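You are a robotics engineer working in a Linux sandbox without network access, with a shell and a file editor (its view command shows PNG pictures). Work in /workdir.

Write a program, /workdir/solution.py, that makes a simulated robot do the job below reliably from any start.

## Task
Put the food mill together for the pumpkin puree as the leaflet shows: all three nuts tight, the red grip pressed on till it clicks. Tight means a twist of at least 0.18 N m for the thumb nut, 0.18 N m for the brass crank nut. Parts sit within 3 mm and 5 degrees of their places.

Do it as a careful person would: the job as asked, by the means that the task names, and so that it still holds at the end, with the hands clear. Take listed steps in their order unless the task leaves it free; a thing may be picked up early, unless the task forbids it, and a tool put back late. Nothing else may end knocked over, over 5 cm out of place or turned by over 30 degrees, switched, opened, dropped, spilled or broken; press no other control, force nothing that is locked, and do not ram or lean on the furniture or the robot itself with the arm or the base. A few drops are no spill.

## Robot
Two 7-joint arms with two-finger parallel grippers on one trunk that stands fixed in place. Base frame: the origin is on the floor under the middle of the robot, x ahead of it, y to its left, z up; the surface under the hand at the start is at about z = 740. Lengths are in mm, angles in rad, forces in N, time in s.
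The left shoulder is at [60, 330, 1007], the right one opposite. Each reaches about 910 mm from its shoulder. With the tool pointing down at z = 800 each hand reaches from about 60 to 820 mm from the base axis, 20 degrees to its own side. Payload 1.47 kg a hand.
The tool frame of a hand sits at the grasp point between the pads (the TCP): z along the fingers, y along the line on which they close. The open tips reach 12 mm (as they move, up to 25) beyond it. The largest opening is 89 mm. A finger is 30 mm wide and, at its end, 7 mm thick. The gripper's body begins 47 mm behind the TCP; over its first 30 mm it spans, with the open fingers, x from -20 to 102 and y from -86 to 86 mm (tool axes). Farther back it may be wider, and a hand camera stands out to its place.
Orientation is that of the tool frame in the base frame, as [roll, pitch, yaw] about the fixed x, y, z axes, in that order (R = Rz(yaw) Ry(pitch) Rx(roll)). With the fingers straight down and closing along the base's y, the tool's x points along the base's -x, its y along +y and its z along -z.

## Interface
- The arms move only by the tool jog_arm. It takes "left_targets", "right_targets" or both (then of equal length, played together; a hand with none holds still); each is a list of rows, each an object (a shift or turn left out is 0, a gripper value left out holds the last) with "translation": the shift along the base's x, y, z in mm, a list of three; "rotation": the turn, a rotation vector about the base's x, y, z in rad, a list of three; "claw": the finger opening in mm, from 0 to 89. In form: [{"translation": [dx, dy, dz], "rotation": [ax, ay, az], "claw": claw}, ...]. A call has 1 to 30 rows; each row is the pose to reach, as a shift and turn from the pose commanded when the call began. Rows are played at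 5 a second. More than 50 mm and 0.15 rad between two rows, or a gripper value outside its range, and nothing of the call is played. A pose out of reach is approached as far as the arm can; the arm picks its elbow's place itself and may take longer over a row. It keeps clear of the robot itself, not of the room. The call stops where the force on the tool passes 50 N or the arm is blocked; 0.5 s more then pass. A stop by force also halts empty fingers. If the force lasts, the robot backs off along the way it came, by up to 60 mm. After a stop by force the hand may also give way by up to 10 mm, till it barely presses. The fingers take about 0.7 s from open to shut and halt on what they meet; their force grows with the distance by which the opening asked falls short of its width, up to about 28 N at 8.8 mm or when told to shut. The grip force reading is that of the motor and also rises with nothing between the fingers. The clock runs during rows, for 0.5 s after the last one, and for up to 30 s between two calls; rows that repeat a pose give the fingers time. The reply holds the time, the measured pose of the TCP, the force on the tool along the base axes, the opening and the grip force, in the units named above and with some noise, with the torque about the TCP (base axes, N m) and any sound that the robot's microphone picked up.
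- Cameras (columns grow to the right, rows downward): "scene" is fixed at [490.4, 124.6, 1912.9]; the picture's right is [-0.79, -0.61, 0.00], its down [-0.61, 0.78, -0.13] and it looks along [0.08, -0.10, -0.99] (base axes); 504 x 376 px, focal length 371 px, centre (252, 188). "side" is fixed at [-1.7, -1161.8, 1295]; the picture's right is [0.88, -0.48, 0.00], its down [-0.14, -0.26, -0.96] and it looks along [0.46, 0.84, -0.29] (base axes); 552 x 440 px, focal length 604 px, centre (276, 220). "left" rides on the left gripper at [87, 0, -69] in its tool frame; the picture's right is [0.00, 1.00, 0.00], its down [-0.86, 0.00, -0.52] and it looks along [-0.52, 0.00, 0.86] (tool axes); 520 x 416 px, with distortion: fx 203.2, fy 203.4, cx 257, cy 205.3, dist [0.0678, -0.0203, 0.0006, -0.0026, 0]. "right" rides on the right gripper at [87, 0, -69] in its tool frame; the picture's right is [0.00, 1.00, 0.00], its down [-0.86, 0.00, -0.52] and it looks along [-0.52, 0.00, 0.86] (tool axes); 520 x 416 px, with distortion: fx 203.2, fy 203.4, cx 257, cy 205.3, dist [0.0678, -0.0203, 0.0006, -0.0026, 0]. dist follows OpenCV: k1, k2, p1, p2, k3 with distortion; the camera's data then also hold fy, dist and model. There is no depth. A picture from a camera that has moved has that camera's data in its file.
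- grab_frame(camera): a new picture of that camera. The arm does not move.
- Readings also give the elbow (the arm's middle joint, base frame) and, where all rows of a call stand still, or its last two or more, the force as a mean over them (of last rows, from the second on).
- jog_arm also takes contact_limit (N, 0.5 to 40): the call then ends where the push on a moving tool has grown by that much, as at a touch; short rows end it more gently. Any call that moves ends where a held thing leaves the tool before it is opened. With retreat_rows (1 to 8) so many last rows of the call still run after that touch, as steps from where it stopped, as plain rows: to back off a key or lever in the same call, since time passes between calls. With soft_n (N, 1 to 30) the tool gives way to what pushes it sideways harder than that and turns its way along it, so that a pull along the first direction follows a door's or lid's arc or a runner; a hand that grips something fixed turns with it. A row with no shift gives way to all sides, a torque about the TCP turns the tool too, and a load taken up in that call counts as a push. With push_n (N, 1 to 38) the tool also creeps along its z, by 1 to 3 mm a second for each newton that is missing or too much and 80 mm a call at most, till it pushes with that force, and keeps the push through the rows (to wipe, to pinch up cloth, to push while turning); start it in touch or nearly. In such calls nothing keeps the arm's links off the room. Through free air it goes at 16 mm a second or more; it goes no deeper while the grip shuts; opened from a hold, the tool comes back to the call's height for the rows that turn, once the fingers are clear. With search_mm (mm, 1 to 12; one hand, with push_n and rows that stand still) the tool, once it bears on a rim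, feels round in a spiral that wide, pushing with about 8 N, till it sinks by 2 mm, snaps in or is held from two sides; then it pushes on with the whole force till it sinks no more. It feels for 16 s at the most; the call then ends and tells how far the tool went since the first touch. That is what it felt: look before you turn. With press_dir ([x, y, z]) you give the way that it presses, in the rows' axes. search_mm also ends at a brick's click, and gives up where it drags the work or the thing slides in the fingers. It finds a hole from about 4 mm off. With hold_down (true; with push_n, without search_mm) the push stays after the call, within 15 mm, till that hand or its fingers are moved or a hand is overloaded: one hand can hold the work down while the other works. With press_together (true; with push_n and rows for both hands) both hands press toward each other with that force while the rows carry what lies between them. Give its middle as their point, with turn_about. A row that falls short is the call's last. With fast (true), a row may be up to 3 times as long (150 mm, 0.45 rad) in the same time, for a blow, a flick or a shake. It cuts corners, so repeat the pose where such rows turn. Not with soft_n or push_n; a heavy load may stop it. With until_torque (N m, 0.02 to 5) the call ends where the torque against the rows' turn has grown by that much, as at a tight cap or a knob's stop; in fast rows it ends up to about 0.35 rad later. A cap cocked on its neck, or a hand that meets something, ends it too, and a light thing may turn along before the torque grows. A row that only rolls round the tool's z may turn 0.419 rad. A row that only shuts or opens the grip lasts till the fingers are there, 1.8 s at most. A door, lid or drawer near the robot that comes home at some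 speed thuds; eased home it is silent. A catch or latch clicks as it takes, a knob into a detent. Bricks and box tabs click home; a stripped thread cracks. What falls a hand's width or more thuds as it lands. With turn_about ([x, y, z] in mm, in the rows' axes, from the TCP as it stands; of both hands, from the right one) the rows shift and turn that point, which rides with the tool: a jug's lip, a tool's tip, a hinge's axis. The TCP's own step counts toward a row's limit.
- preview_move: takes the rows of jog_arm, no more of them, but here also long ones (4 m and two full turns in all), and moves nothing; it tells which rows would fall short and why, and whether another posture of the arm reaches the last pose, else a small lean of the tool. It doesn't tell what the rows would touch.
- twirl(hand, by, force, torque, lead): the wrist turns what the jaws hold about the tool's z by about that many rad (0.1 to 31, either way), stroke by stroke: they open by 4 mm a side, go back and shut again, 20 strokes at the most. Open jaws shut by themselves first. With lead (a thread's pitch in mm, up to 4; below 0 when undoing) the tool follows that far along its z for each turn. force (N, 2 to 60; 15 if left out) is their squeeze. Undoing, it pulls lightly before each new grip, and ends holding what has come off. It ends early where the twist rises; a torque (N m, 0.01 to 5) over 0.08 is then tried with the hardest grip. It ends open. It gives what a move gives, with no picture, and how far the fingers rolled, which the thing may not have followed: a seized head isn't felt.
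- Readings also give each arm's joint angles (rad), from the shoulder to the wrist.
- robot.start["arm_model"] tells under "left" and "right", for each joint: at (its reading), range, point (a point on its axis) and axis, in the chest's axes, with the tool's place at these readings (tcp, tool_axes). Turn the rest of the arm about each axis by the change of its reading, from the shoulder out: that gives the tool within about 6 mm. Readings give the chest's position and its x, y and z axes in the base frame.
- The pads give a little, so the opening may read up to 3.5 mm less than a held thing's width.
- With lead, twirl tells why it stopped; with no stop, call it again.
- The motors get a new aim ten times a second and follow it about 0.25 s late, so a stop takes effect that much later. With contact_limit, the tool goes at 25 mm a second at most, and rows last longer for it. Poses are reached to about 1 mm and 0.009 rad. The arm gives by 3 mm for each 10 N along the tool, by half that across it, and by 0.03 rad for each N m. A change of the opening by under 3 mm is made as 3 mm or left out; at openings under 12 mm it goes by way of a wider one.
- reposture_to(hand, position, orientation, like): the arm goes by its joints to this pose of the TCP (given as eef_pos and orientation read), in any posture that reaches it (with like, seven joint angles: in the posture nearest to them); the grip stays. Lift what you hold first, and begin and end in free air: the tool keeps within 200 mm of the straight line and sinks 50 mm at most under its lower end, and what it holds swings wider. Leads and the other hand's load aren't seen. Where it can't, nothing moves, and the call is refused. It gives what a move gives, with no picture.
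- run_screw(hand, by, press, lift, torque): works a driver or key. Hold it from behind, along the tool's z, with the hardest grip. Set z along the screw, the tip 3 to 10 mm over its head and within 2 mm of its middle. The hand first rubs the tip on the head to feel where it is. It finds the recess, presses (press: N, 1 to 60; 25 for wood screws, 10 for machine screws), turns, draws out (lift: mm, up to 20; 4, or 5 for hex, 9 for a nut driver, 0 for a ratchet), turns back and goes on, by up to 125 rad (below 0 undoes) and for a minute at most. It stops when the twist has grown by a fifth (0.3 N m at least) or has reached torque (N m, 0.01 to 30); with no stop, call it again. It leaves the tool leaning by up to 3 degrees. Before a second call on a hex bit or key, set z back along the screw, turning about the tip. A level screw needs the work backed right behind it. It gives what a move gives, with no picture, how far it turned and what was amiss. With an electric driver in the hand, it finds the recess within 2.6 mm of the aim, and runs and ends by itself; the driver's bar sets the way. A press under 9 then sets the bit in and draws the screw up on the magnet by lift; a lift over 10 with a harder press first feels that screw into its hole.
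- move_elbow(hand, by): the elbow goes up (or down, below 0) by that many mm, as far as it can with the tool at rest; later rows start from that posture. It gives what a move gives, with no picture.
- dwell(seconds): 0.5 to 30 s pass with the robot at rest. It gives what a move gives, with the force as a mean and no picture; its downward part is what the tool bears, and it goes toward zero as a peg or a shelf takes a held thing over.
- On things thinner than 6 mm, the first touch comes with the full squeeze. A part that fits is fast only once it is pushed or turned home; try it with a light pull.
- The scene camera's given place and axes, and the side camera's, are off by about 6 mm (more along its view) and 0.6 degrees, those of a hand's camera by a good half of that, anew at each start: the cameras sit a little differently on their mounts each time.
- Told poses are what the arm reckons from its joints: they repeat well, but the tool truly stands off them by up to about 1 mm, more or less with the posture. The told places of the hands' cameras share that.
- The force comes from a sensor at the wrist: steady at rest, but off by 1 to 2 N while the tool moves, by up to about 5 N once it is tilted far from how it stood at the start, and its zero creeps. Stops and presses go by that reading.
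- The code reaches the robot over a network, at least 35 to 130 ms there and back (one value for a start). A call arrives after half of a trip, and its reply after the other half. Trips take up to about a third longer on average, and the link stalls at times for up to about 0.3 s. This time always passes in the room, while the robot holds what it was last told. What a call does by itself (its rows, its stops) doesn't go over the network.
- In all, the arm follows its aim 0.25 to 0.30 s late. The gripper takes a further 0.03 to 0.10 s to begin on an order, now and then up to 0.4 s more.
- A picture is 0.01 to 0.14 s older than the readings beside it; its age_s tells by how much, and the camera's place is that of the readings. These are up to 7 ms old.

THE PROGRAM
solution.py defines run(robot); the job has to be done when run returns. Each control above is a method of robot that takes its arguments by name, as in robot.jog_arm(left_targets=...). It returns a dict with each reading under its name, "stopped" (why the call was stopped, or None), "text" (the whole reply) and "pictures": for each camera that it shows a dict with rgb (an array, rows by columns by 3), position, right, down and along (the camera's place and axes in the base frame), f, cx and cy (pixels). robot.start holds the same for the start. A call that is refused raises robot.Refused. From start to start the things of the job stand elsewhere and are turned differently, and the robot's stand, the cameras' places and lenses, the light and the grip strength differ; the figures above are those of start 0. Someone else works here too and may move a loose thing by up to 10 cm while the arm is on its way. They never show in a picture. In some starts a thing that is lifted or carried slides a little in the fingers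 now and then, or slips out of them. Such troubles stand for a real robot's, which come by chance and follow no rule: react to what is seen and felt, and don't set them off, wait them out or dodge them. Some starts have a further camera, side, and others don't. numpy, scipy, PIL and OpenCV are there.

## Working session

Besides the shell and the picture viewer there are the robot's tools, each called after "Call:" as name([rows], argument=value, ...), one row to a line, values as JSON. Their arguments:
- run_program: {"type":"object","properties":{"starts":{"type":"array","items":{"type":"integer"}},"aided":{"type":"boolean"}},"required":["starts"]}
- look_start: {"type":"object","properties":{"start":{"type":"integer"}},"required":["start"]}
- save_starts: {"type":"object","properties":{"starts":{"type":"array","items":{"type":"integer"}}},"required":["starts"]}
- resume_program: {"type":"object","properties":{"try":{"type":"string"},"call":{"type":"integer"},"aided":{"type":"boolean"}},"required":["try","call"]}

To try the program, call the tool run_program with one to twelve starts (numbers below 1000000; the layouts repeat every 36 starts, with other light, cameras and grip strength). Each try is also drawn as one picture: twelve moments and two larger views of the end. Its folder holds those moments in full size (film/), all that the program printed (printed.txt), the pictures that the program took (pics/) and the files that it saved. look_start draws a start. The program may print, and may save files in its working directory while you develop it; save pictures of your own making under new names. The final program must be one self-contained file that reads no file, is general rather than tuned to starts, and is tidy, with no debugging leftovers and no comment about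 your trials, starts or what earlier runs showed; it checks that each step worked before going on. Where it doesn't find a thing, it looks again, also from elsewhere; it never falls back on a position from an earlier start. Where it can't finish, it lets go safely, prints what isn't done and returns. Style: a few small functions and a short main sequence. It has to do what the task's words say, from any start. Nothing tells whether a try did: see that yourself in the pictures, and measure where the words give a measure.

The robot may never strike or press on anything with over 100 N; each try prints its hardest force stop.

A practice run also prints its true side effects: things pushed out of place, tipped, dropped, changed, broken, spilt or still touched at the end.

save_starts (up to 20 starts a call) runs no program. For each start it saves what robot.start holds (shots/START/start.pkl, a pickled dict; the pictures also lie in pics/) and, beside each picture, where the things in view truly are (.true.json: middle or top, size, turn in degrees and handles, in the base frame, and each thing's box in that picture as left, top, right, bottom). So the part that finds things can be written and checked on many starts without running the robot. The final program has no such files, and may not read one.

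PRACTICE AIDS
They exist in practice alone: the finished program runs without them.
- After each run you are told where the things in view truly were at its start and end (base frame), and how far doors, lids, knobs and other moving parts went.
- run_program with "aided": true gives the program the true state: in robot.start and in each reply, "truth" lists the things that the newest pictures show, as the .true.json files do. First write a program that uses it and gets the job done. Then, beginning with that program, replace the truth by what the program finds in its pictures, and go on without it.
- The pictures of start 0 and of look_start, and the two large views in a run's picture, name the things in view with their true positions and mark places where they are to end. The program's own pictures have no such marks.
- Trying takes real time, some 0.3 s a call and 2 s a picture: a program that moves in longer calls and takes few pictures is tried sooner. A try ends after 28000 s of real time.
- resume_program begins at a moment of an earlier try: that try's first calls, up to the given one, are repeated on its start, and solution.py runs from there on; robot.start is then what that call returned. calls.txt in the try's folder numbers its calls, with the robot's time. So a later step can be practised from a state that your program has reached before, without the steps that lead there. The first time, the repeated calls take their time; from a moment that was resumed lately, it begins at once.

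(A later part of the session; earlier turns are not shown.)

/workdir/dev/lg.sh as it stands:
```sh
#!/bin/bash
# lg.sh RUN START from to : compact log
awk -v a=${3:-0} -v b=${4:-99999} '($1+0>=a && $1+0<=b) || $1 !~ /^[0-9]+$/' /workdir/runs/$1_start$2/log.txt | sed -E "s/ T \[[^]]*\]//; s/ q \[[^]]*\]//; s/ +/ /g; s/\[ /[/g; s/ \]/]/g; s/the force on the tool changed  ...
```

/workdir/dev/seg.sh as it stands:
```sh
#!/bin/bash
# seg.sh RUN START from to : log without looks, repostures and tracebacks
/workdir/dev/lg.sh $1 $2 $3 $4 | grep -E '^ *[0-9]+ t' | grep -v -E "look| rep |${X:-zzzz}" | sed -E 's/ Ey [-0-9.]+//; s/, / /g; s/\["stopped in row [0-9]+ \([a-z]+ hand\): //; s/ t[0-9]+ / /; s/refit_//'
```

```bash
cd /workdir; W=170 dev/seg.sh 025 37 138 175 | grep -v " \. " ; echo; W=170 dev/seg.sh 025 43 40 62; echo;  W=170 dev/seg.sh 025 41 428 440; echo; W=170 dev/seg.sh 025 46 405 417
```

```text
 142 = pick m0.65 gap 23.9 first thumb nut [722.7 -338.7 753.1] y6.8 t0.0 ERR [-1.3 -1.7 -1.9] (y0 t0)
 142 > insert 
 146 = load from [0.2 0.5 27.7] moved [-0.5 -0.6 -0.1] [0. 0.4 0.] first thumb nut [665.1 -165.5 904.3] y0.2 t0.7 ERR [-1.9 -1.5 -1.7] (y-7 t1)
 146 load match 0.50/33
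 146 = mill True m0.54/302 bowl [675.2 -35.9 806.] y-89.8 t0.0 ERR [-1.8 -0.9 -0.] (y-90 t0)
 149 = gauge first thumb nut [666.2 -171. 883.1] y0.1 t0.2 ERR [-0.8 -7. -22.9] (y-7 t1)
 150 = load from [-0.4 -0.1 27.5] moved [-2.1 -0.1 -0.3] [0.1 -0. -0.] first thumb nut [664.1 -171.4 883.4] y0.1 t0.1 ERR [-3.9 -1.4 -3.6] (y-7 t0)
 150 load match 0.42/32
 150 = mill True m0.52/265 bowl [674.4 -36.1 806.] y-89.4 t0.0 ERR [-2.6 -1.1 -0.] (y-90 t0)
 152 = lower True above 1.6
 153 = insert 
 155 = mill True m0.62/261 bowl [675.1 -36. 806.] y-89.8 t0.0 ERR [-1.9 -1. -0.] (y-90 t0)
 155 = part False m0.08/59 first thumb nut [664.6 -167.6 874.3] y-89.8 t0.0 ERR [-143.4 12.4 124.3] (y129 t30)
 155 = sits False first thumb nut
 155 FAILED in carry the first thumb nut is not seen on its seat
 164 = mill True m0.48/889 bowl [675. -35.1 806.] y-89.7 t0.0 ERR [-2. -0.1 -0.] (y-90 t0)
 164 = mill True m0.49/888 bowl [674.9 -35. 806.] y-89.7 t0.0 ERR [-2.1 -0. -0.] (y-90 t0)
 164 = part False m0.19/86 first thumb nut [664.6 -166.6 874.3] y-89.7 t0.0 ERR [-143.4 13.4 124.3] (y129 t30)
 164 = sits False first thumb nut
 164 > locate first thumb nut
 168 = find 0.07 first thumb nut [789.1 -179.9 759.7] y-0.3 t73.9 ERR [-18.9 0.1 9.7] (y129 t30)

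 40 . l 2 [400.7 -49.3 930.4] [-179.8 -18.2 -0.4] F [-0.2 -0.3 0.4] g 88.8 
 43 = find 0.61 sieve disc [436. 30.4 749.7] y-0.2 t2.4 ERR [-1. 1.4 -0.3] (y-70 t0)
 43 = stand_upright sieve disc [435.2 31.1 749.8] y-0.2 t0.0 ERR [-1.8 2.1 -0.2] (y-70 t0)
 43 = plan_carry 0.69 right lean 8>8 yaw 45>28 goal [613.4 -112.3 773.]
 43 > pick sieve disc
 44 . l 2 [400.5 110.5 966.9] [-179.8 -18.5 0.] F [-0.2 -0.1 0.2] g 88.8 
 47 . r 3 [428.8 23.3 831.1] [-180. -7.9 45.] F [-0.2 0.0 0.3] g 35.5 
 49 . r 17 {cl: 4} [434. 29.5 777.1] [180. -8.1 44.7] F [0.1 -0.3 0.0] g 36.0 
 50 . r 2 [433.9 29.5 777.1] [180. -8.1 44.7] F [0.1 -0.3 0.0] g 0.0 
 50 FAILED in pick the fingers missed the sieve disc
 50 FAILED in carry the fingers missed the sieve disc
 51 . l 4 [310.1 329.8 1060.] [-179.9 -0.2 0.1] F [-0.2 -0.2 0.4] g 88.8 
 52 . r 4 [434.7 28.9 777.2] [180. -8.1 44.7] F [-0.1 -0.5 0.1] g 18.0 
 53 . r 3 [434.4 29.3 862.] [180. -8.2 44.7] F [-0.1 -0.2 -0.1] g 18.0 
 56 . r 2 [543.1 -191.9 930.2] [-179.6 -25.6 -0.1] F [-0.1 -0.1 0.3] g 88.8 
 59 = mill True m0.61/952 bowl [625.8 -86.7 806.] y-91.0 t0.0 ERR [-1.2 1.3 -0.] (y-91 t0)
 59 > locate sieve disc
 60 . r 2 [543.5 -32.2 959.2] [180. -25.8 -0.1] F [-0.6 -0.3 -0.1] g 88.8 

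 428 = mill True m0.57/905 bowl [673.6 63. 806.] y-91.0 t0.0 ERR [-1.4 -0. -0.] (y-91 t0)
 428 = part True m0.55/277 paddle [678.4 38.8 828.9] y-89.8 t0.8 ERR [0.4 0.8 -1.1] (y-91 t0)
 428 > locate crank
 432 = find 0.65 crank [779.7 292.5 750.2] y175.7 t1.5 ERR [-1.3 0.5 -1.8] (y175 t0)
 432 = stand_upright crank [779.8 292.5 750.3] y175.8 t0.0 ERR [-1.2 0.5 -1.7] (y175 t0)
 432 = plan_carry 1.73 left lean 0>0 yaw -4>90 goal [663.1 39.2 863.5]
 432 > pick crank
 434 . l 3 [769.7 294.9 820.4] [-179.9 0.2 -4.2] F [0.1 0.4 0.1] g 42.0 
 436 . l 17 {cl: 4} [770.7 292.3 766.4] [-179.9 0.2 -4.2] F [0.3 0.9 0.0] g 42.0 
 437 . l 2 [770.5 292.3 766.6] [-179.9 -0.1 -4.2] F [0.0 0.5 0.1] g 0.0 
 437 FAILED in pick the fingers missed the crank
 437 FAILED in carry the fingers missed the crank
 438 . l 4 [770.6 292.2 766.8] [-179.9 -0.1 -4.2] F [0.0 0.6 0.2] g 18.0 
 439 . l 4 [770.7 292.5 860.2] [-179.9 -0.1 -4.2] F [-0.1 0.7 -0.3] g 18.0 

 405 = mill True m0.58/286 bowl [674.6 -35.7 806.] y-94.1 t0.0 ERR [-0.4 -0.7 0.] (y-94 t0)
 405 = part True m0.74/110 crank [658.3 -92.4 872.4] y-96.7 t4.7 ERR [1.3 -1.4 -1.6] (y-97 t2)
 405 = sits True crank
 405 = assemble DONE crank
 405 > assemble brass nut
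 405 > locate brass nut
 406 . l 2 [659.6 -72.9 953.8] [179.7 -16.7 -97.1] F [-0.2 0.2 0.1] g 42.0 
 409 . r 2 [716. -292.3 943.2] [-179.9 -25.8 0.] F [-0.3 0.7 0.2] g 88.7 
 412 = find 0.47 brass nut [786.5 -371.7 749.3] y-7.4 t77.5 ERR [0.5 -1.7 -2.7] (y9 t90)
 412 = stand_upright brass nut [786.5 -371.7 749.3] y-7.4 t77.5 ERR [0.5 -1.7 -2.7] (y9 t90)
 412 = plan_carry 2.46 right lean 20>72 yaw 97>23 goal [662.8 -59.1 879.]
 412 > pick brass nut
 414 . r 2 [758.6 -357.4 826.1] [160.5 4.2 96.4] F [0.2 0.3 1.0] g 42.8 
 416 . r 18 {cl: 4} [774.4 -357.9 782.1] [160.4 13. 93.5] F [-0.2 0.0 0.9] g 42.8 TOUCH
 416 FAILED in pick the fingers do not get round the brass nut
 416 FAILED in carry the fingers do not get round the brass nut
 417 . l 4 [310.1 330. 1060.6] [-179.9 0. -0.1] F [-0.1 0.0 0.1] g 60.0 
```

```bash
cd /workdir; W=170 dev/seg.sh 025 40 412 492 | grep -v "refit_mill\|= mill"; grep -E "look" runs/025_start40/log.txt | awk '$1>410{printf "%s ",$1}'
```

```text
 412 . r 2 [527.5 -233.4 943.5] [180. -26. 0.2] F [0.4 0.5 -0.1] g 88.4 
 415 = find 0.35 brass nut [598.1 -155.8 760.1] y20.8 t76.6 ERR [-0.9 0.2 8.1] (y-172 t90)
 415 = stand_upright brass nut [598.1 -155.8 760.1] y20.8 t76.6 ERR [-0.9 0.2 8.1] (y-172 t90)
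 415 = plan_carry none
 419 = plan_carry none
 419 = plan_carry 2.98 right lean 12>15 yaw -82>90 goal [450. 24. 752.6]
 419 > pick brass nut
 421 . r 4 [595.5 -163.2 831.1] [-177.4 11.2 -81.7] F [0.6 0.0 -0.2] g 43.2 
 422 FAILED in pick the brass nut is not where it was
 422 FAILED in carry the brass nut is not where it was
 423 . l 4 [310. 329.8 1060.2] [179.9 0.2 -0.2] F [0.0 0.8 0.3] g 60.1 
 424 . r 4 [595.4 -163.2 831.2] [-177.3 11.2 -81.7] F [0.6 0.0 -0.2] g 61.1 
 425 . r 4 [595.2 -163.8 926.7] [-177.3 11.2 -81.7] F [0.6 0.1 -0.1] g 61.1 
 428 . r 2 [543.1 -89.7 943.] [-179.8 -25.9 0.1] F [0.9 0.5 0.0] g 88.8 
 431 > locate brass nut
 435 = find 0.38 brass nut [597.5 -157.1 761.7] y-0.5 t75.2 ERR [-1.5 -1.1 9.7] (y-172 t90)
 435 = stand_upright brass nut [597.5 -157.1 761.7] y-0.5 t75.2 ERR [-1.5 -1.1 9.7] (y-172 t90)
 435 = plan_carry 2.22 right lean 12>64 yaw -87>29 goal [615. -6.3 879.]
 435 > pick brass nut
 437 . r 2 [605.4 -182.5 833.7] [175.2 11.4 -87.5] F [0.6 0.1 -0.1] g 42.9 
 439 . r 17 {cl: 4} [601.1 -171.4 780.4] [175.4 9.3 -88.9] F [0.4 0.1 -0.4] g 42.9 
 440 . r 2 [603. -171.8 785.4] [175.5 9.3 -88.9] F [0.4 -0.2 6.6] g 0.0 
 440 FAILED in pick the fingers missed the brass nut
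 440 FAILED in carry the fingers missed the brass nut
 441 . l 4 [309.6 329.9 1060.1] [179.9 0.1 -0.2] F [-0.3 0.8 0.3] g 77.9 
 442 . r 4 [601.9 -172. 785.6] [175.4 9.1 -89.1] F [1.5 0.1 2.7] g 17.5 
 443 . r 3 [600.4 -172.3 862.3] [175.4 9. -89.1] F [0.7 0.0 -0.2] g 18.2 
 446 . r 2 [542.8 -87.2 943.2] [-179.7 -26. 0.1] F [0.5 0.5 -0.2] g 88.8 
 449 > locate brass nut
 453 = find 0.45 brass nut [585.7 -153.6 751.4] y14.5 t89.2 ERR [-0.3 0.4 -0.6] (y-173 t90)
 453 = stand_upright brass nut [585.7 -153.6 751.4] y14.5 t89.2 ERR [-0.3 0.4 -0.6] (y-173 t90)
 453 = plan_carry none
 457 = plan_carry none
 457 = plan_carry none
 457 FAILED in carry the brass nut lies where no hand can take it
 458 . l 4 [309.8 330. 1060.1] [179.9 0.2 -0.2] F [-0.2 0.6 0.4] g 88.8 
 459 . r 4 [400.6 79.4 943.5] [-179.9 -25.7 0.] F [0.6 0.6 -0.4] g 88.8 
 460 . r 2 [399.6 79.2 966.6] [-179.9 -25.7 0.] F [0.6 0.5 -0.3] g 88.8 
 463 . r 2 [543.2 -86.3 943.5] [180. -26.2 0.] F [0.4 0.4 -0.3] g 88.8 
 466 > locate brass nut
 470 = find 0.37 brass nut [584.7 -154.6 762.9] y-3.8 t79.1 ERR [-1.3 -0.6 10.9] (y-173 t90)
 470 = stand_upright brass nut [584.7 -154.6 762.9] y-3.8 t79.1 ERR [-1.3 -0.6 10.9] (y-173 t90)
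 470 = plan_carry 2.23 right lean 17>64 yaw -89>29 goal [615.3 -6.8 879.]
 470 > pick brass nut
 472 . r 2 [595.5 -184.8 833.3] [171.9 15.2 -89.4] F [0.5 0.1 -0.3] g 43.2 
 473 FAILED in pick the brass nut is not where it was
 473 FAILED in carry the brass nut is not where it was
 474 . l 4 [309.8 330. 1060.1] [179.9 0.2 -0.2] F [-0.1 0.8 0.3] g 88.8 
 475 . r 4 [595.5 -184.8 833.5] [171.9 15.2 -89.4] F [0.4 0.1 -0.3] g 61.1 
 476 . r 2 [595.4 -184.2 866.4] [172. 14.8 -89.4] F [0.3 0.2 -0.3] g 61.1 
 479 . r 2 [542.3 -88.6 943.] [-179.5 -25.8 -0.2] F [0.4 0.6 -0.3] g 88.8 
 482 > locate brass nut
 486 = find 0.44 brass nut [585.8 -153.6 751.6] y-14.6 t88.9 ERR [-0.2 0.4 -0.4] (y-173 t90)
 486 = stand_upright brass nut [585.8 -153.6 751.6] y-14.6 t88.9 ERR [-0.2 0.4 -0.4] (y-173 t90)
 486 = plan_carry none
 490 = plan_carry none
 490 = plan_carry none
 490 FAILED in carry the brass nut lies where no hand can take it
 490 Traceback (most recent call last):
 490 END
413 415 417 419 422 429 431 433 435 438 447 449 451 453 455 457 464 466 468 470 473 480 482 484 486 488 490 
```

```bash
cd /workdir; export OMP_NUM_THREADS=1; cat dev/v2.py; python3 dev/v2.py 025:40:413:599,-156,752:70 025:40:415:599,-156,752:70 025:40:422:BRASS_NUT:90 025:40:438:BRASS_NUT:90 025:46:410:786,-370,752:70 025:46:412:786,-370,752:70 025:46:415:BRASS_NUT:90 025:37:150:THUMB_NUTS[0]:120
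```

```text
exec(open('/workdir/dev/lib.py').read())
# v2.py run:start:n:name:size ...  (crop round the thing's true place)
NM={'BOWL':'food mill bowl','DISC':'sieve disc','PADDLE':'mill paddle','BAR':'cross bar','CRANK':'mill crank','GRIP':'crank grip','BRASS_NUT':'brass crank nut','SLEEVE':'bearing sleeve','0':'thumb nut','1':'thumb nut'}
ims=[]
for a in sys.argv[1:]:
    run,s,n,name,size=a.split(':'); n=int(n); size=float(size)
    v=views_of(run,s,[n])[n]; restore(v)
    if ',' in name: c=np.array(eval(name),float); t=None
    else:
        t=globals()[name] if name in globals() else THUMB_NUTS[int(name)]
        T=v.rec['truth'][NM[name]]; c=np.array(min(T,key=lambda x:norm(np.array(x['centre'])-(t.place if t.pose is not None else 0)))['centre'])
    u=v.project(c); k=400/size; A=np.array([[k,0,200-u[0]*k],[0,k,200-u[1]*k]])
    im=cv2.warpAffine(v.lens['rgb'][...,::-1],A,(400,400),flags=cv2.INTER_CUBIC)
    if t is not None and t.pose is not None:
        for q in v.project(apply(t.pose,shown_edges(t,t.pose,v,known(t))[:,:3]))*k+A[:,2]: cv2.circle(im,tuple(np.round(q*8).astype(int)),8,(0,255,0),-1,cv2.LINE_AA,3)
    cv2.putText(im,a,(5,15),0,.5,(0,255,255)); ims.append(im)
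sheet(ims,min(len(ims),3))Traceback (most recent call last):
  File "/workdir/dev/v2.py", line 10, in <module>
    t=globals()[name] if name in globals() else THUMB_NUTS[int(name)]
                                                           ~~~^^^^^^
ValueError: invalid literal for int() with base 10: 'THUMB_NUTS[0]'
```

View /workdir/v/a.png

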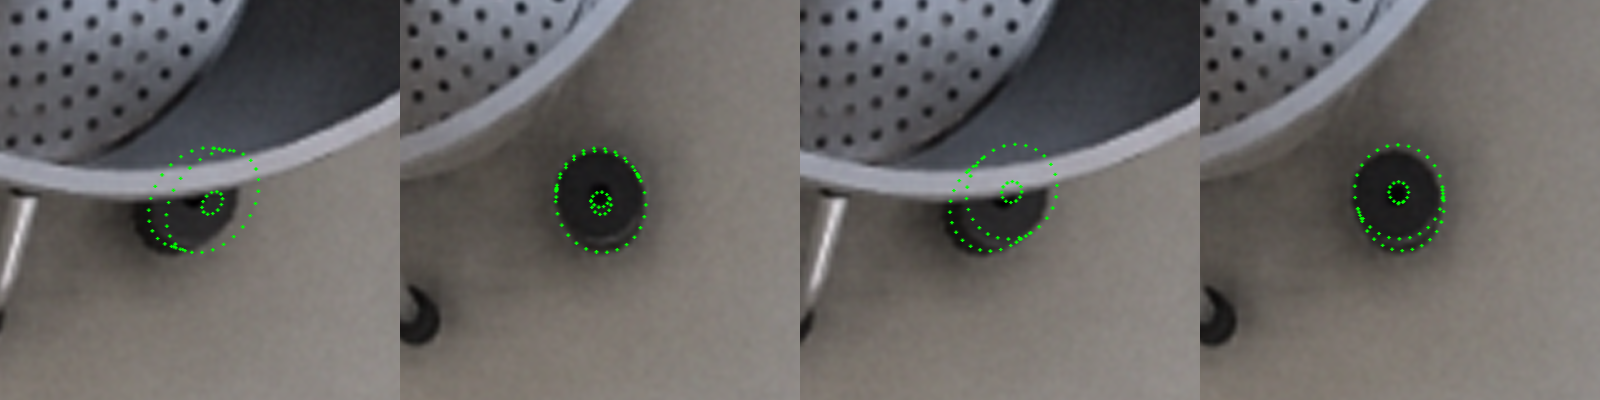

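```bash
cd /workdir; export OMP_NUM_THREADS=1; python3 dev/v2.py 025:40:413:599,-156,752:130 025:40:415:599,-156,752:130 025:40:422:BRASS_NUT:130 025:46:412:786,-370,752:70 025:46:415:BRASS_NUT:130 025:37:146:0:130 025:37:150:0:130 025:37:155:667,-164,870:130 025:43:48:DISC:300
```

```text
(no output)
```

View /workdir/v/a.png

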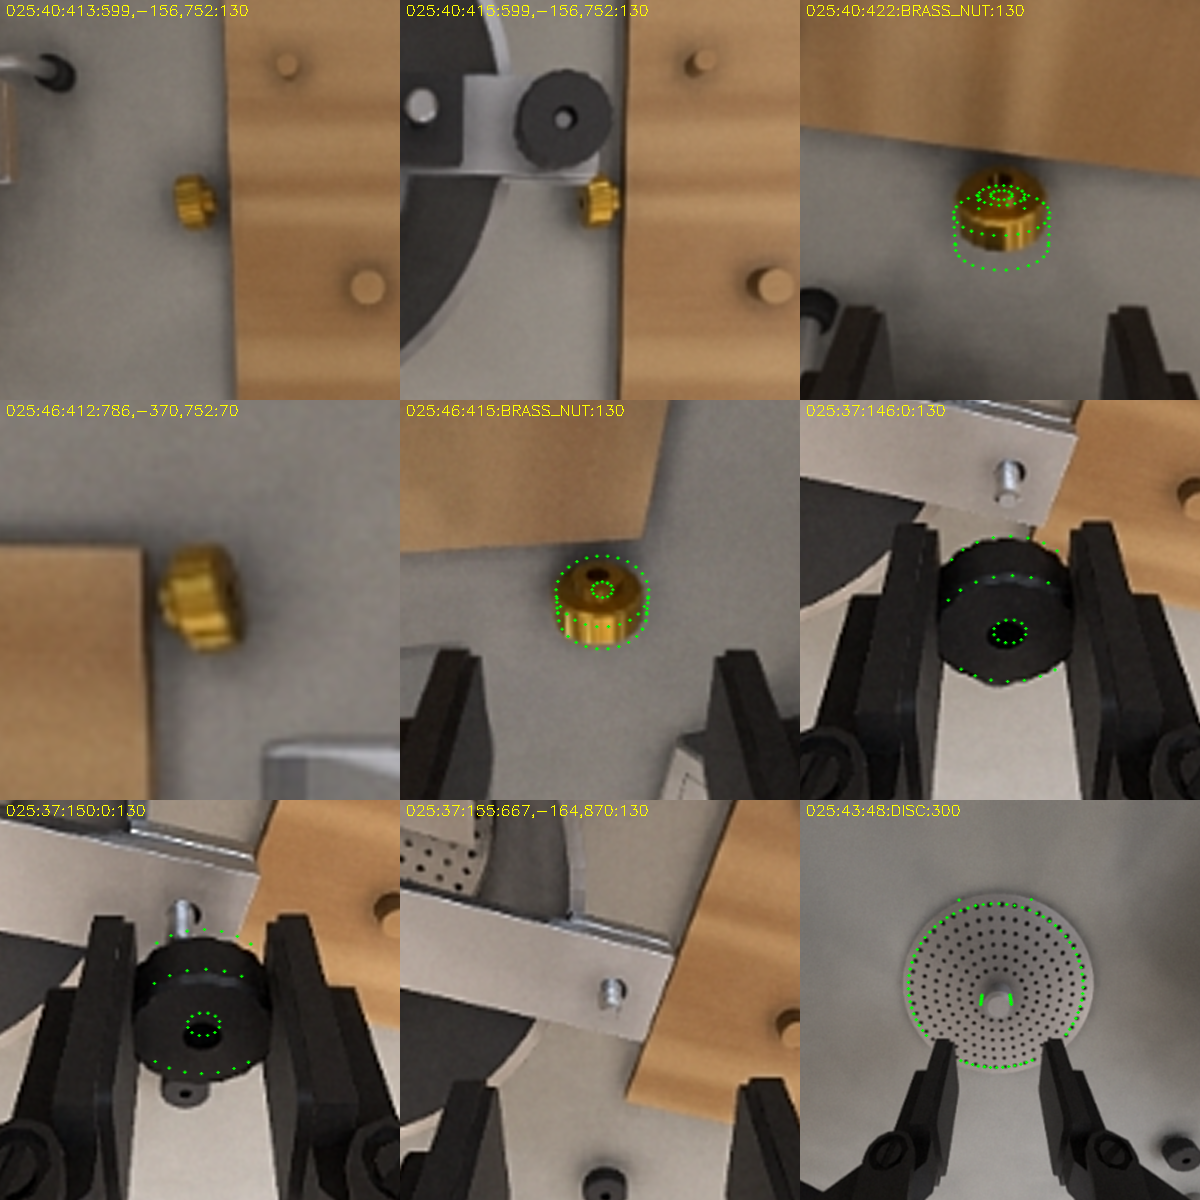

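```bash
cd /workdir; W=200 dev/lg.sh 025 37 140 154 | grep -v "look\|load match"; grep -h "= gauge" -A3 runs/02[45]_start*/log.txt | grep -E "refit_load" | sed -E 's/.*from//; s/ +/ /g; s/(first|second) thumb nut|brass nut//' | cut -c1-150
```

```text
 141 t255 . r 17 {cl: 4} [722.3 -338.5 773.1] [-179.9 0. 21.8] F [0.2, -0.4, -0.3] g 43.3 Ey -333.9 
 142 t257 . r 2 [722.4 -338.2 773.3] [179.8 0.3 21.8] F [0.3, -0.6, -0.1] g 23.9 Ey -333.1 
 142 t257 = pick m0.65 gap 23.9 first thumb nut [722.7 -338.7 753.1] y6.8 t0.0 ERR [-1.3 -1.7 -1.9] (y0 t0)
 142 t257 > insert 
 143 t258 . r 3 [722.8 -338.4 863.5] [-180. 0.2 21.8] F [0.0, -0.7, 0.0] g 23.9 Ey -334.1 
 144 t259 . r rep [665. -166. 931.2] [179.9 0.4 15.1] F [0.1, -0.5, -0.1] g 23.9 Ey -279.0 
 145 t260 . r 2 [665.5 -165.3 924.3] [179.6 0. 15.2] F [0.2, -0.5, -0.2] g 23.9 Ey -279.1 
 146 t260 = refit_load from [0.2 0.5 27.7] moved [-0.5 -0.6 -0.1] [0. 0.4 0.] first thumb nut [665.1 -165.5 904.3] y0.2 t0.7 ERR [-1.9 -1.5 -1.7] (y-7 t1)
 146 t260 = refit_mill True m0.54/302 bowl [675.2 -35.9 806.] y-89.8 t0.0 ERR [-1.8 -0.9 -0.] (y-90 t0)
 147 t262 . r 2 [666.9 -172.1 905.1] [179.9 1. 15.1] F [0.1, -0.5, -0.1] g 23.9 Ey -279.9 
 148 t264 . r 7 {cl: 4} [666.9 -171. 895.5] [179.6 0.5 15.1] F [-0.8, -0.6, 2.6] g 23.9 Ey -278.9 
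 149 t266 . r 1 [666.8 -170.8 903.1] [179.6 0.6 15.1] F [0.3, -0.8, -0.4] g 23.9 Ey -278.9 
 149 t266 = gauge first thumb nut [666.2 -171. 883.1] y0.1 t0.2 ERR [-0.8 -7. -22.9] (y-7 t1)
 150 t266 = refit_load from [-0.4 -0.1 27.5] moved [-2.1 -0.1 -0.3] [0.1 -0. -0.] first thumb nut [664.1 -171.4 883.4] y0.1 t0.1 ERR [-3.9 -1.4 -3.6] (y-7 t0)
 150 t266 = refit_mill True m0.52/265 bowl [674.4 -36.1 806.] y-89.4 t0.0 ERR [-2.6 -1.1 -0.] (y-90 t0)
 151 t267 . r 2 [667.1 -167.9 905.5] [179.6 0.6 15.6] F [0.1, -0.2, -0.2] g 23.9 Ey -278.1 
 152 t270 . r 11 {cl: 4} [667.1 -167.2 895.6] [179.6 0.6 15.6] F [-0.1, -0.7, 0.1] g 23.9 Ey -278.0 ["stopped in row 9 (right hand): TOUCH
 152 t270 = lower True above 1.6
 153 t271 . r 4 [667.1 -167.2 895.6] [179.6 0.6 15.6] F [-0.1, -0.7, -0.4] g 42.0 Ey -278.0 
 153 t271 = insert 
 154 t273 . r 5 [666.7 -167.7 940.9] [179.6 0.5 15.6] F [0.0, -0.7, -0.6] g 42.0 Ey -280.1 
 [-0.1 -0.3 25.7] moved [ 1.8 -0.2 0.2] [ 0.2 0.5 -0. ]  [ 668.5 -170.7 889. ] y30.6 t0.4 ERR [ 0.5 -0.7 -0. ] (y39 t1)
 [-2.8 -0.4 28.9] moved [-0.4 -0.2 0.1] [-0.1 0.2 -0.1]  [668.9 37.2 888.5] y60.1 t0.5 ERR [ 0.9 -0.8 -0.5] (y-53 t1)
 [-2.8 -0.3 30.3] moved [-0.6 -0. -0.1] [-0. -0.3 -0. ]  [664.6 -64. 901.8] y25.8 t0.1 ERR [ 0.6 -1. -0.2] (y-178 t1)
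 [-1.1 -0.2 28.1] moved [0.8 0.3 0.1] [ 0. 0.3 -0. ]  [ 616.8 -118.8 888.5] y0.1 t0.5 ERR [ 0.8 2.2 -1.5] (y10 t4)
 [-12.2 0.1 29.1] moved [ 0.1 -0.4 -0. ] [0.1 0.1 0.3]  [619.3 90.3 889. ] y13.8 t0.3 ERR [-1.7 1.3 -1. ] (y156 t12)
 [-11.8 0.9 28.8] moved [-0.1 -0.3 0.1] [-0.1 -0.5 -0.2]  [ 613.4 -222.5 888.8] y-30.9 t0.5 ERR [ 0.4 1.5 -0.2] (y-48 t1)
 [-1.5 0.2 29.3] moved [ 0.5 -0.1 0.2] [-0. 0.5 -0. ]  [620.2 -11.7 889.5] y72.9 t0.6 ERR [ 0.2 1.3 -0.5] (y-86 t4)
 [-1.2 0. 30.4] moved [0.2 0.1 0.1] [0.1 0.2 0. ]  [ 613.1 -114.7 901.5] y9.7 t0.2 ERR [ 0.1 1.3 -0.5] (y24 t4)
 [-0. 1.2 26.2] moved [ 1.3 -0.2 0.2] [-0.1 0.4 0. ]  [670.2 -69. 888.2] y-44.3 t0.2 ERR [ 1.2 0. -0.8] (y-112 t3)
 [ 0.4 -1. 28.6] moved [-0.5 0. -0.1] [ 0. -0.2 0. ]  [666.3 139.1 888.5] y29.1 t0.2 ERR [ 1.3 1.1 -0.5] (y-115 t5)
 [-0.4 0.9 29.8] moved [0.1 0. 0.1] [0.1 0. 0.1]  [662.9 37.5 900.6] y-3.1 t0.1 ERR [ 0.9 -0.5 -1.4] (y48 t1)
 [-1.4 -0. 29.8] moved [0.7 0. 0.2] [-0.1 0.4 -0. ]  [ 616.9 -120. 888.6] y-30.1 t0.4 ERR [ 0.9 1. -0.4] (y-143 t4)
 [-3.7 -0.4 29.5] moved [ 1.7 -0.1 1.1] [0.3 2.1 0. ]  [620.7 89.7 887.5] y-46.7 t2.1 ERR [-0.3 0.7 -1.5] (y-17 t5)
 [-0.7 -0.5 26.3] moved [1.6 0.4 0.2] [ 0.1 0.9 -0. ]  [618.3 -12. 901.1] y58.7 t0.8 ERR [ 0.3 1. -0.9] (y104 t1)
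 [-0.7 -0.1 26.1] moved [1.1 0.1 0.2] [0. 0.8 0. ]  [ 669.6 -169.7 888.6] y30.3 t0.8 ERR [ 0.6 0.3 -0.4] (y173 t1)
 [-16.8 -0.1 25.4] moved [-0.2 0.2 -0.1] [-0. -0.3 -0.2]  [668.9 40. 889. ] y15.0 t0.1 ERR [0.9 1. 0. ] (y-63 t4)
 [-0.7 0.3 35.7] moved [-0.7 -0.6 0. ] [-0.1 -0.1 -0.1]  [667.7 -64.4 900.7] y91.8 t0.1 ERR [ 0.7 0.6 -0.3] (y173 t1)
 [-0.4 -0.1 27.5] moved [-2.1 -0.1 -0.3] [ 0.1 -0. -0. ]  [ 664.1 -171.4 883.4] y0.1 t0.1 ERR [-3.9 -1.4 -3.6] (y-7 t0)
 [ 0.3 -0.3 29.3] moved [ 0.5 -0.1 0.1] [-0. 0.1 -0. ]  [ 665.3 -172.1 888.8] y29.8 t0.2 ERR [ 0.3 -1.1 -1.2] (y-43 t5)
 [ 0.9 0.2 28.7] moved [1.2 0.1 0.1] [ 0.1 0.2 -0. ]  [662.4 40.6 889.1] y-120.8 t0.3 ERR [ 0.4 -3.4 0.1] (y-7 t4)
 [-6.4 -0.5 30.7] moved [ 0.2 -0.3 -0.2] [-0.1 -0.4 -0.1]  [665.7 -61.7 901. ] y43.3 t0.5 ERR [-0.3 -0.7 -0. ] (y-153 t1)
 [-2. -0.1 27.2] moved [1.9 0.1 0.8] [-0.2 4.4 -0. ]  [ 617.2 -118.8 889.2] y0.7 t4.3 ERR [ 1.2 2.2 -0.8] (y11 t1)
 [-8.7 0. 29.8] moved [-0.3 0.4 0. ] [ 0. -0.1 0.2]  [617.4 91.6 889.1] y15.5 t0.5 ERR [-0.6 1.6 -0.9] (y157 t5)
 [-3.8 0.6 28.5] moved [0.7 0.1 0.1] [ 0. 0.6 -0. ]  [668.9 -70. 888.4] y30.2 t0.8 ERR [ 0.9 0. -0.6] (y-85 t2)
 [-3. 0.5 29.8] moved [-0.6 0. 0.1] [-0. 0.1 -0. ]  [672. 138. 888.9] y-1.4 t0.1 ERR [ 1. 1. -0.1] (y-5 t0)
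 [-0.7 0.7 30.1] moved [0.3 0.1 0.1] [0.1 0.1 0. ]  [660.4 34. 901.2] y28.9 t0.7 ERR [ 0.4 -1. -0.8] (y117 t4)
 [-11.4 -0.6 29.2] moved [-3.2 0.8 -0.8] [ -0.5 -14.8 -0.5]  [ 612.5 -220. 887.4] y-15.6 t14.6 ERR [-1.5 1. -2.6] (y-52 t1)
 [ 0.2 0.1 29.9] moved [-0.5 0. 0.1] [-0. 0. -0.]  [621.4 -13.9 888.8] y72.4 t0.1 ERR [ 0.4 2.1 -0.2] (y-87 t6)
 [ 0.2 -0.4 29.4] moved [-0. 0.1 0.1] [ 0.1 -0. 0. ]  [ 614.4 -116.8 901.1] y12.2 t0.1 ERR [1.4 2.2 0.1] (y27 t5)
 [-2.7 -0.1 29.2] moved [2.2 0.2 0.4] [-0. 0.6 -0. ]  [ 619.2 -169. 889. ] y15.1 t0.5 ERR [ 1.2 1. -0. ] (y-29 t3)
 [ 2.2 -0.2 26.2] moved [0.1 0.1 0.1] [-0. 0.1 0. ]  [619.8 39.2 888.8] y103.6 t0.1 ERR [ 1.8 1.2 -0.2] (y103 t4)
 [-0.4 -0.5 33.6] moved [1.5 0. 0.1] [ 0.3 0.1 -0. ]  [614.2 -60.3 900.6] y55.2 t0.5 ERR [ 2.2 1.7 -0.4] (y13 t7)
 [ 0.2 0.9 25.8] moved [2. 0.5 0.8] [-0.4 3.2 0. ]  [667.2 -70.4 887.5] y-45.1 t3.0 ERR [ 1.2 -0.4 -1.5] (y-114 t1)
 [-1. -0.9 29.7] moved [ 0.3 -0. 0. ] [-0.1 -0. -0. ]  [666.8 139.4 889.2] y28.7 t0.3 ERR [ 1.8 1.4 -0.8] (y-115 t5)
 [-0.8 1.1 29.2] moved [-0.1 0.1 0.1] [-0. -0. -0.]  [665.4 35.1 901.8] y14.3 t0.3 ERR [ 1.4 0.1 -0.2] (y70 t1)
 [-0.8 -0.5 25.8] moved [2.1 0.2 0.2] [-0.1 4.2 -0. ]  [ 667.7 -169.4 888.5] y75.8 t4.0 ERR [ 0.7 0.6 -0.5] (y-177 t0)
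 [-7.6 -0.8 33.2] moved [ 0.6 0.1 -0. ] [-0. 0. -0.]  [671.1 37.2 883.9] y-33.2 t0.1 ERR [-0.9 0.2 -3.1] (y93 t7)
 [-17.1 -0.4 24. ] moved [-0.2 0.2 0.1] [ 0. -0.8 0.4]  [657.9 -62.2 901.1] y83.9 t0.5 ERR [-1.1 -0.2 -0.9] (y-6 t3)
 [-0.6 -0.9 28.2] moved [ 1.4 -0.1 0.2] [0.1 0.2 0. ]  [ 634.6 -226.9 888.4] y3.4 t0.2 ERR [ 1.6 1.1 -0.6] (y178 t5)
 [-0.2 -1.2 32.5] moved [-0.5 0.2 -0.1] [-0.1 -0.5 0. ]  [625.8 -18.7 889.6] y16.3 t0.7 ERR [ 0.8 2.3 -1.4] (y10 t9)
 [-11.2 -0.6 30.1] moved [ 0.1 0.1 -0.3] [-0.1 0.1 -0.3]  [ 627.8 -119.6 900.8] y32.8 t0.5 ERR [-0.2 1.4 -0.2] (y-7 t1)
```

```bash
cd /workdir; cat dev/t3.py; grep -h "= stand_upright" runs/02[45]_start*/log.txt | sed -E 's/.*upright //; s/ +/ /g; s/\[ /[/g' | awk '{s=$0; sub(/.*ERR \[/,"",s); split(s,a," "); if (a[3]+0>1.5 || a[3]+0<-3.5 || a[1]^2+a[2]^2>12) print}' | cut -c1-130
```

```text
exec(open('/workdir/dev/lib.py').read())
import re
for f in sorted(glob.glob('/workdir/runs/018_start*/log.txt')):
    s=int(f.split('start')[1].split('/')[0])
    for l in open(f):
        m=re.search('stand_upright (crank|brass nut|first thumb nut|second thumb nut)',l)
        if m:
            t=[t for t in PARTS if t.name==m.group(1)][0]
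            n=int(l.split()[0]); V=views_of('018',s,range(n-4,n+6)); ks=[k for k in V if k<=n][-2:]; nx=[k for k in V if k>n]
            if not nx: continue
            restore(V[nx[0]]); place=t.place; views=[V[k] for k in ks]; t.pose=None
            sh,t.pose=find(t,Sweep(views,(place[:2]-125,place[:2]+125),known()),known()); t0=np.degrees(tilt(t.pose)); stand_upright(t,views)
            c=apply(t.pose,(33,0,12.5) if t is CRANK else (0,0,7.5))
            T=min(V[n].rec['truth'][{'crank':'mill crank','brass nut':'brass crank nut'}.get(t.name,'thumb nut')],key=lambda x:norm(c-x['centre']))
            print(s,n,t.name[:5],'%.2f y%.0f t%.0f>%.0f'%(sh,np.degrees(twist(t.pose)),t0,np.degrees(tilt(t.pose))),(c-T['centre']).round(1),'true z%d y%d t%d'%(T['centre'][2],T['yaw'],T['tilt']))
first thumb nut [602. -118.3 754.2] y-7.7 t27.2 ERR [-2. 0.7 7.2] (y120 t0)
first thumb nut [603.9 -118.5 753.7] y1.6 t20.5 ERR [-0.1 0.5 6.7] (y120 t0)
first thumb nut [604.1 -118.2 752.3] y5.2 t20.6 ERR [0.1 0.8 5.3] (y120 t0)
paddle [564. -355.6 793.9] y157.0 t0.0 ERR [-11. 0.4 -8.1] (y-163 t0)
paddle [562.3 -354.6 794. ] y156.3 t0.0 ERR [-11.7 0.4 -8. ] (y-162 t0)
paddle [560.1 -353.5 794.1] y152.3 t0.0 ERR [-11.9 1.5 -7.9] (y-165 t0)
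paddle [559.5 -352.4 793.3] y151.8 t0.0 ERR [-10.5 1.6 -8.7] (y-168 t0)
red grip [715.8 230.8 755.4] y1.4 t79.2 ERR [0.8 -1.2 2.4] (y-113 t83)
paddle [624.7 -276.1 797.9] y-89.8 t0.0 ERR [-0.3 -1.1 -4.1] (y-90 t0)
brass nut [846.9 -344.9 741.2] y-4.1 t0.0 ERR [-1.1 -2.9 -5.8] (y160 t0)
brass nut [598.1 -155.8 760.1] y20.8 t76.6 ERR [-0.9 0.2 8.1] (y-172 t90)
brass nut [597.5 -157.1 761.7] y-0.5 t75.2 ERR [-1.5 -1.1 9.7] (y-172 t90)
brass nut [584.7 -154.6 762.9] y-3.8 t79.1 ERR [-1.3 -0.6 10.9] (y-173 t90)
red grip [621.8 155.8 755. ] y-12.2 t78.0 ERR [-1.2 0.8 2. ] (y-109 t83)
```

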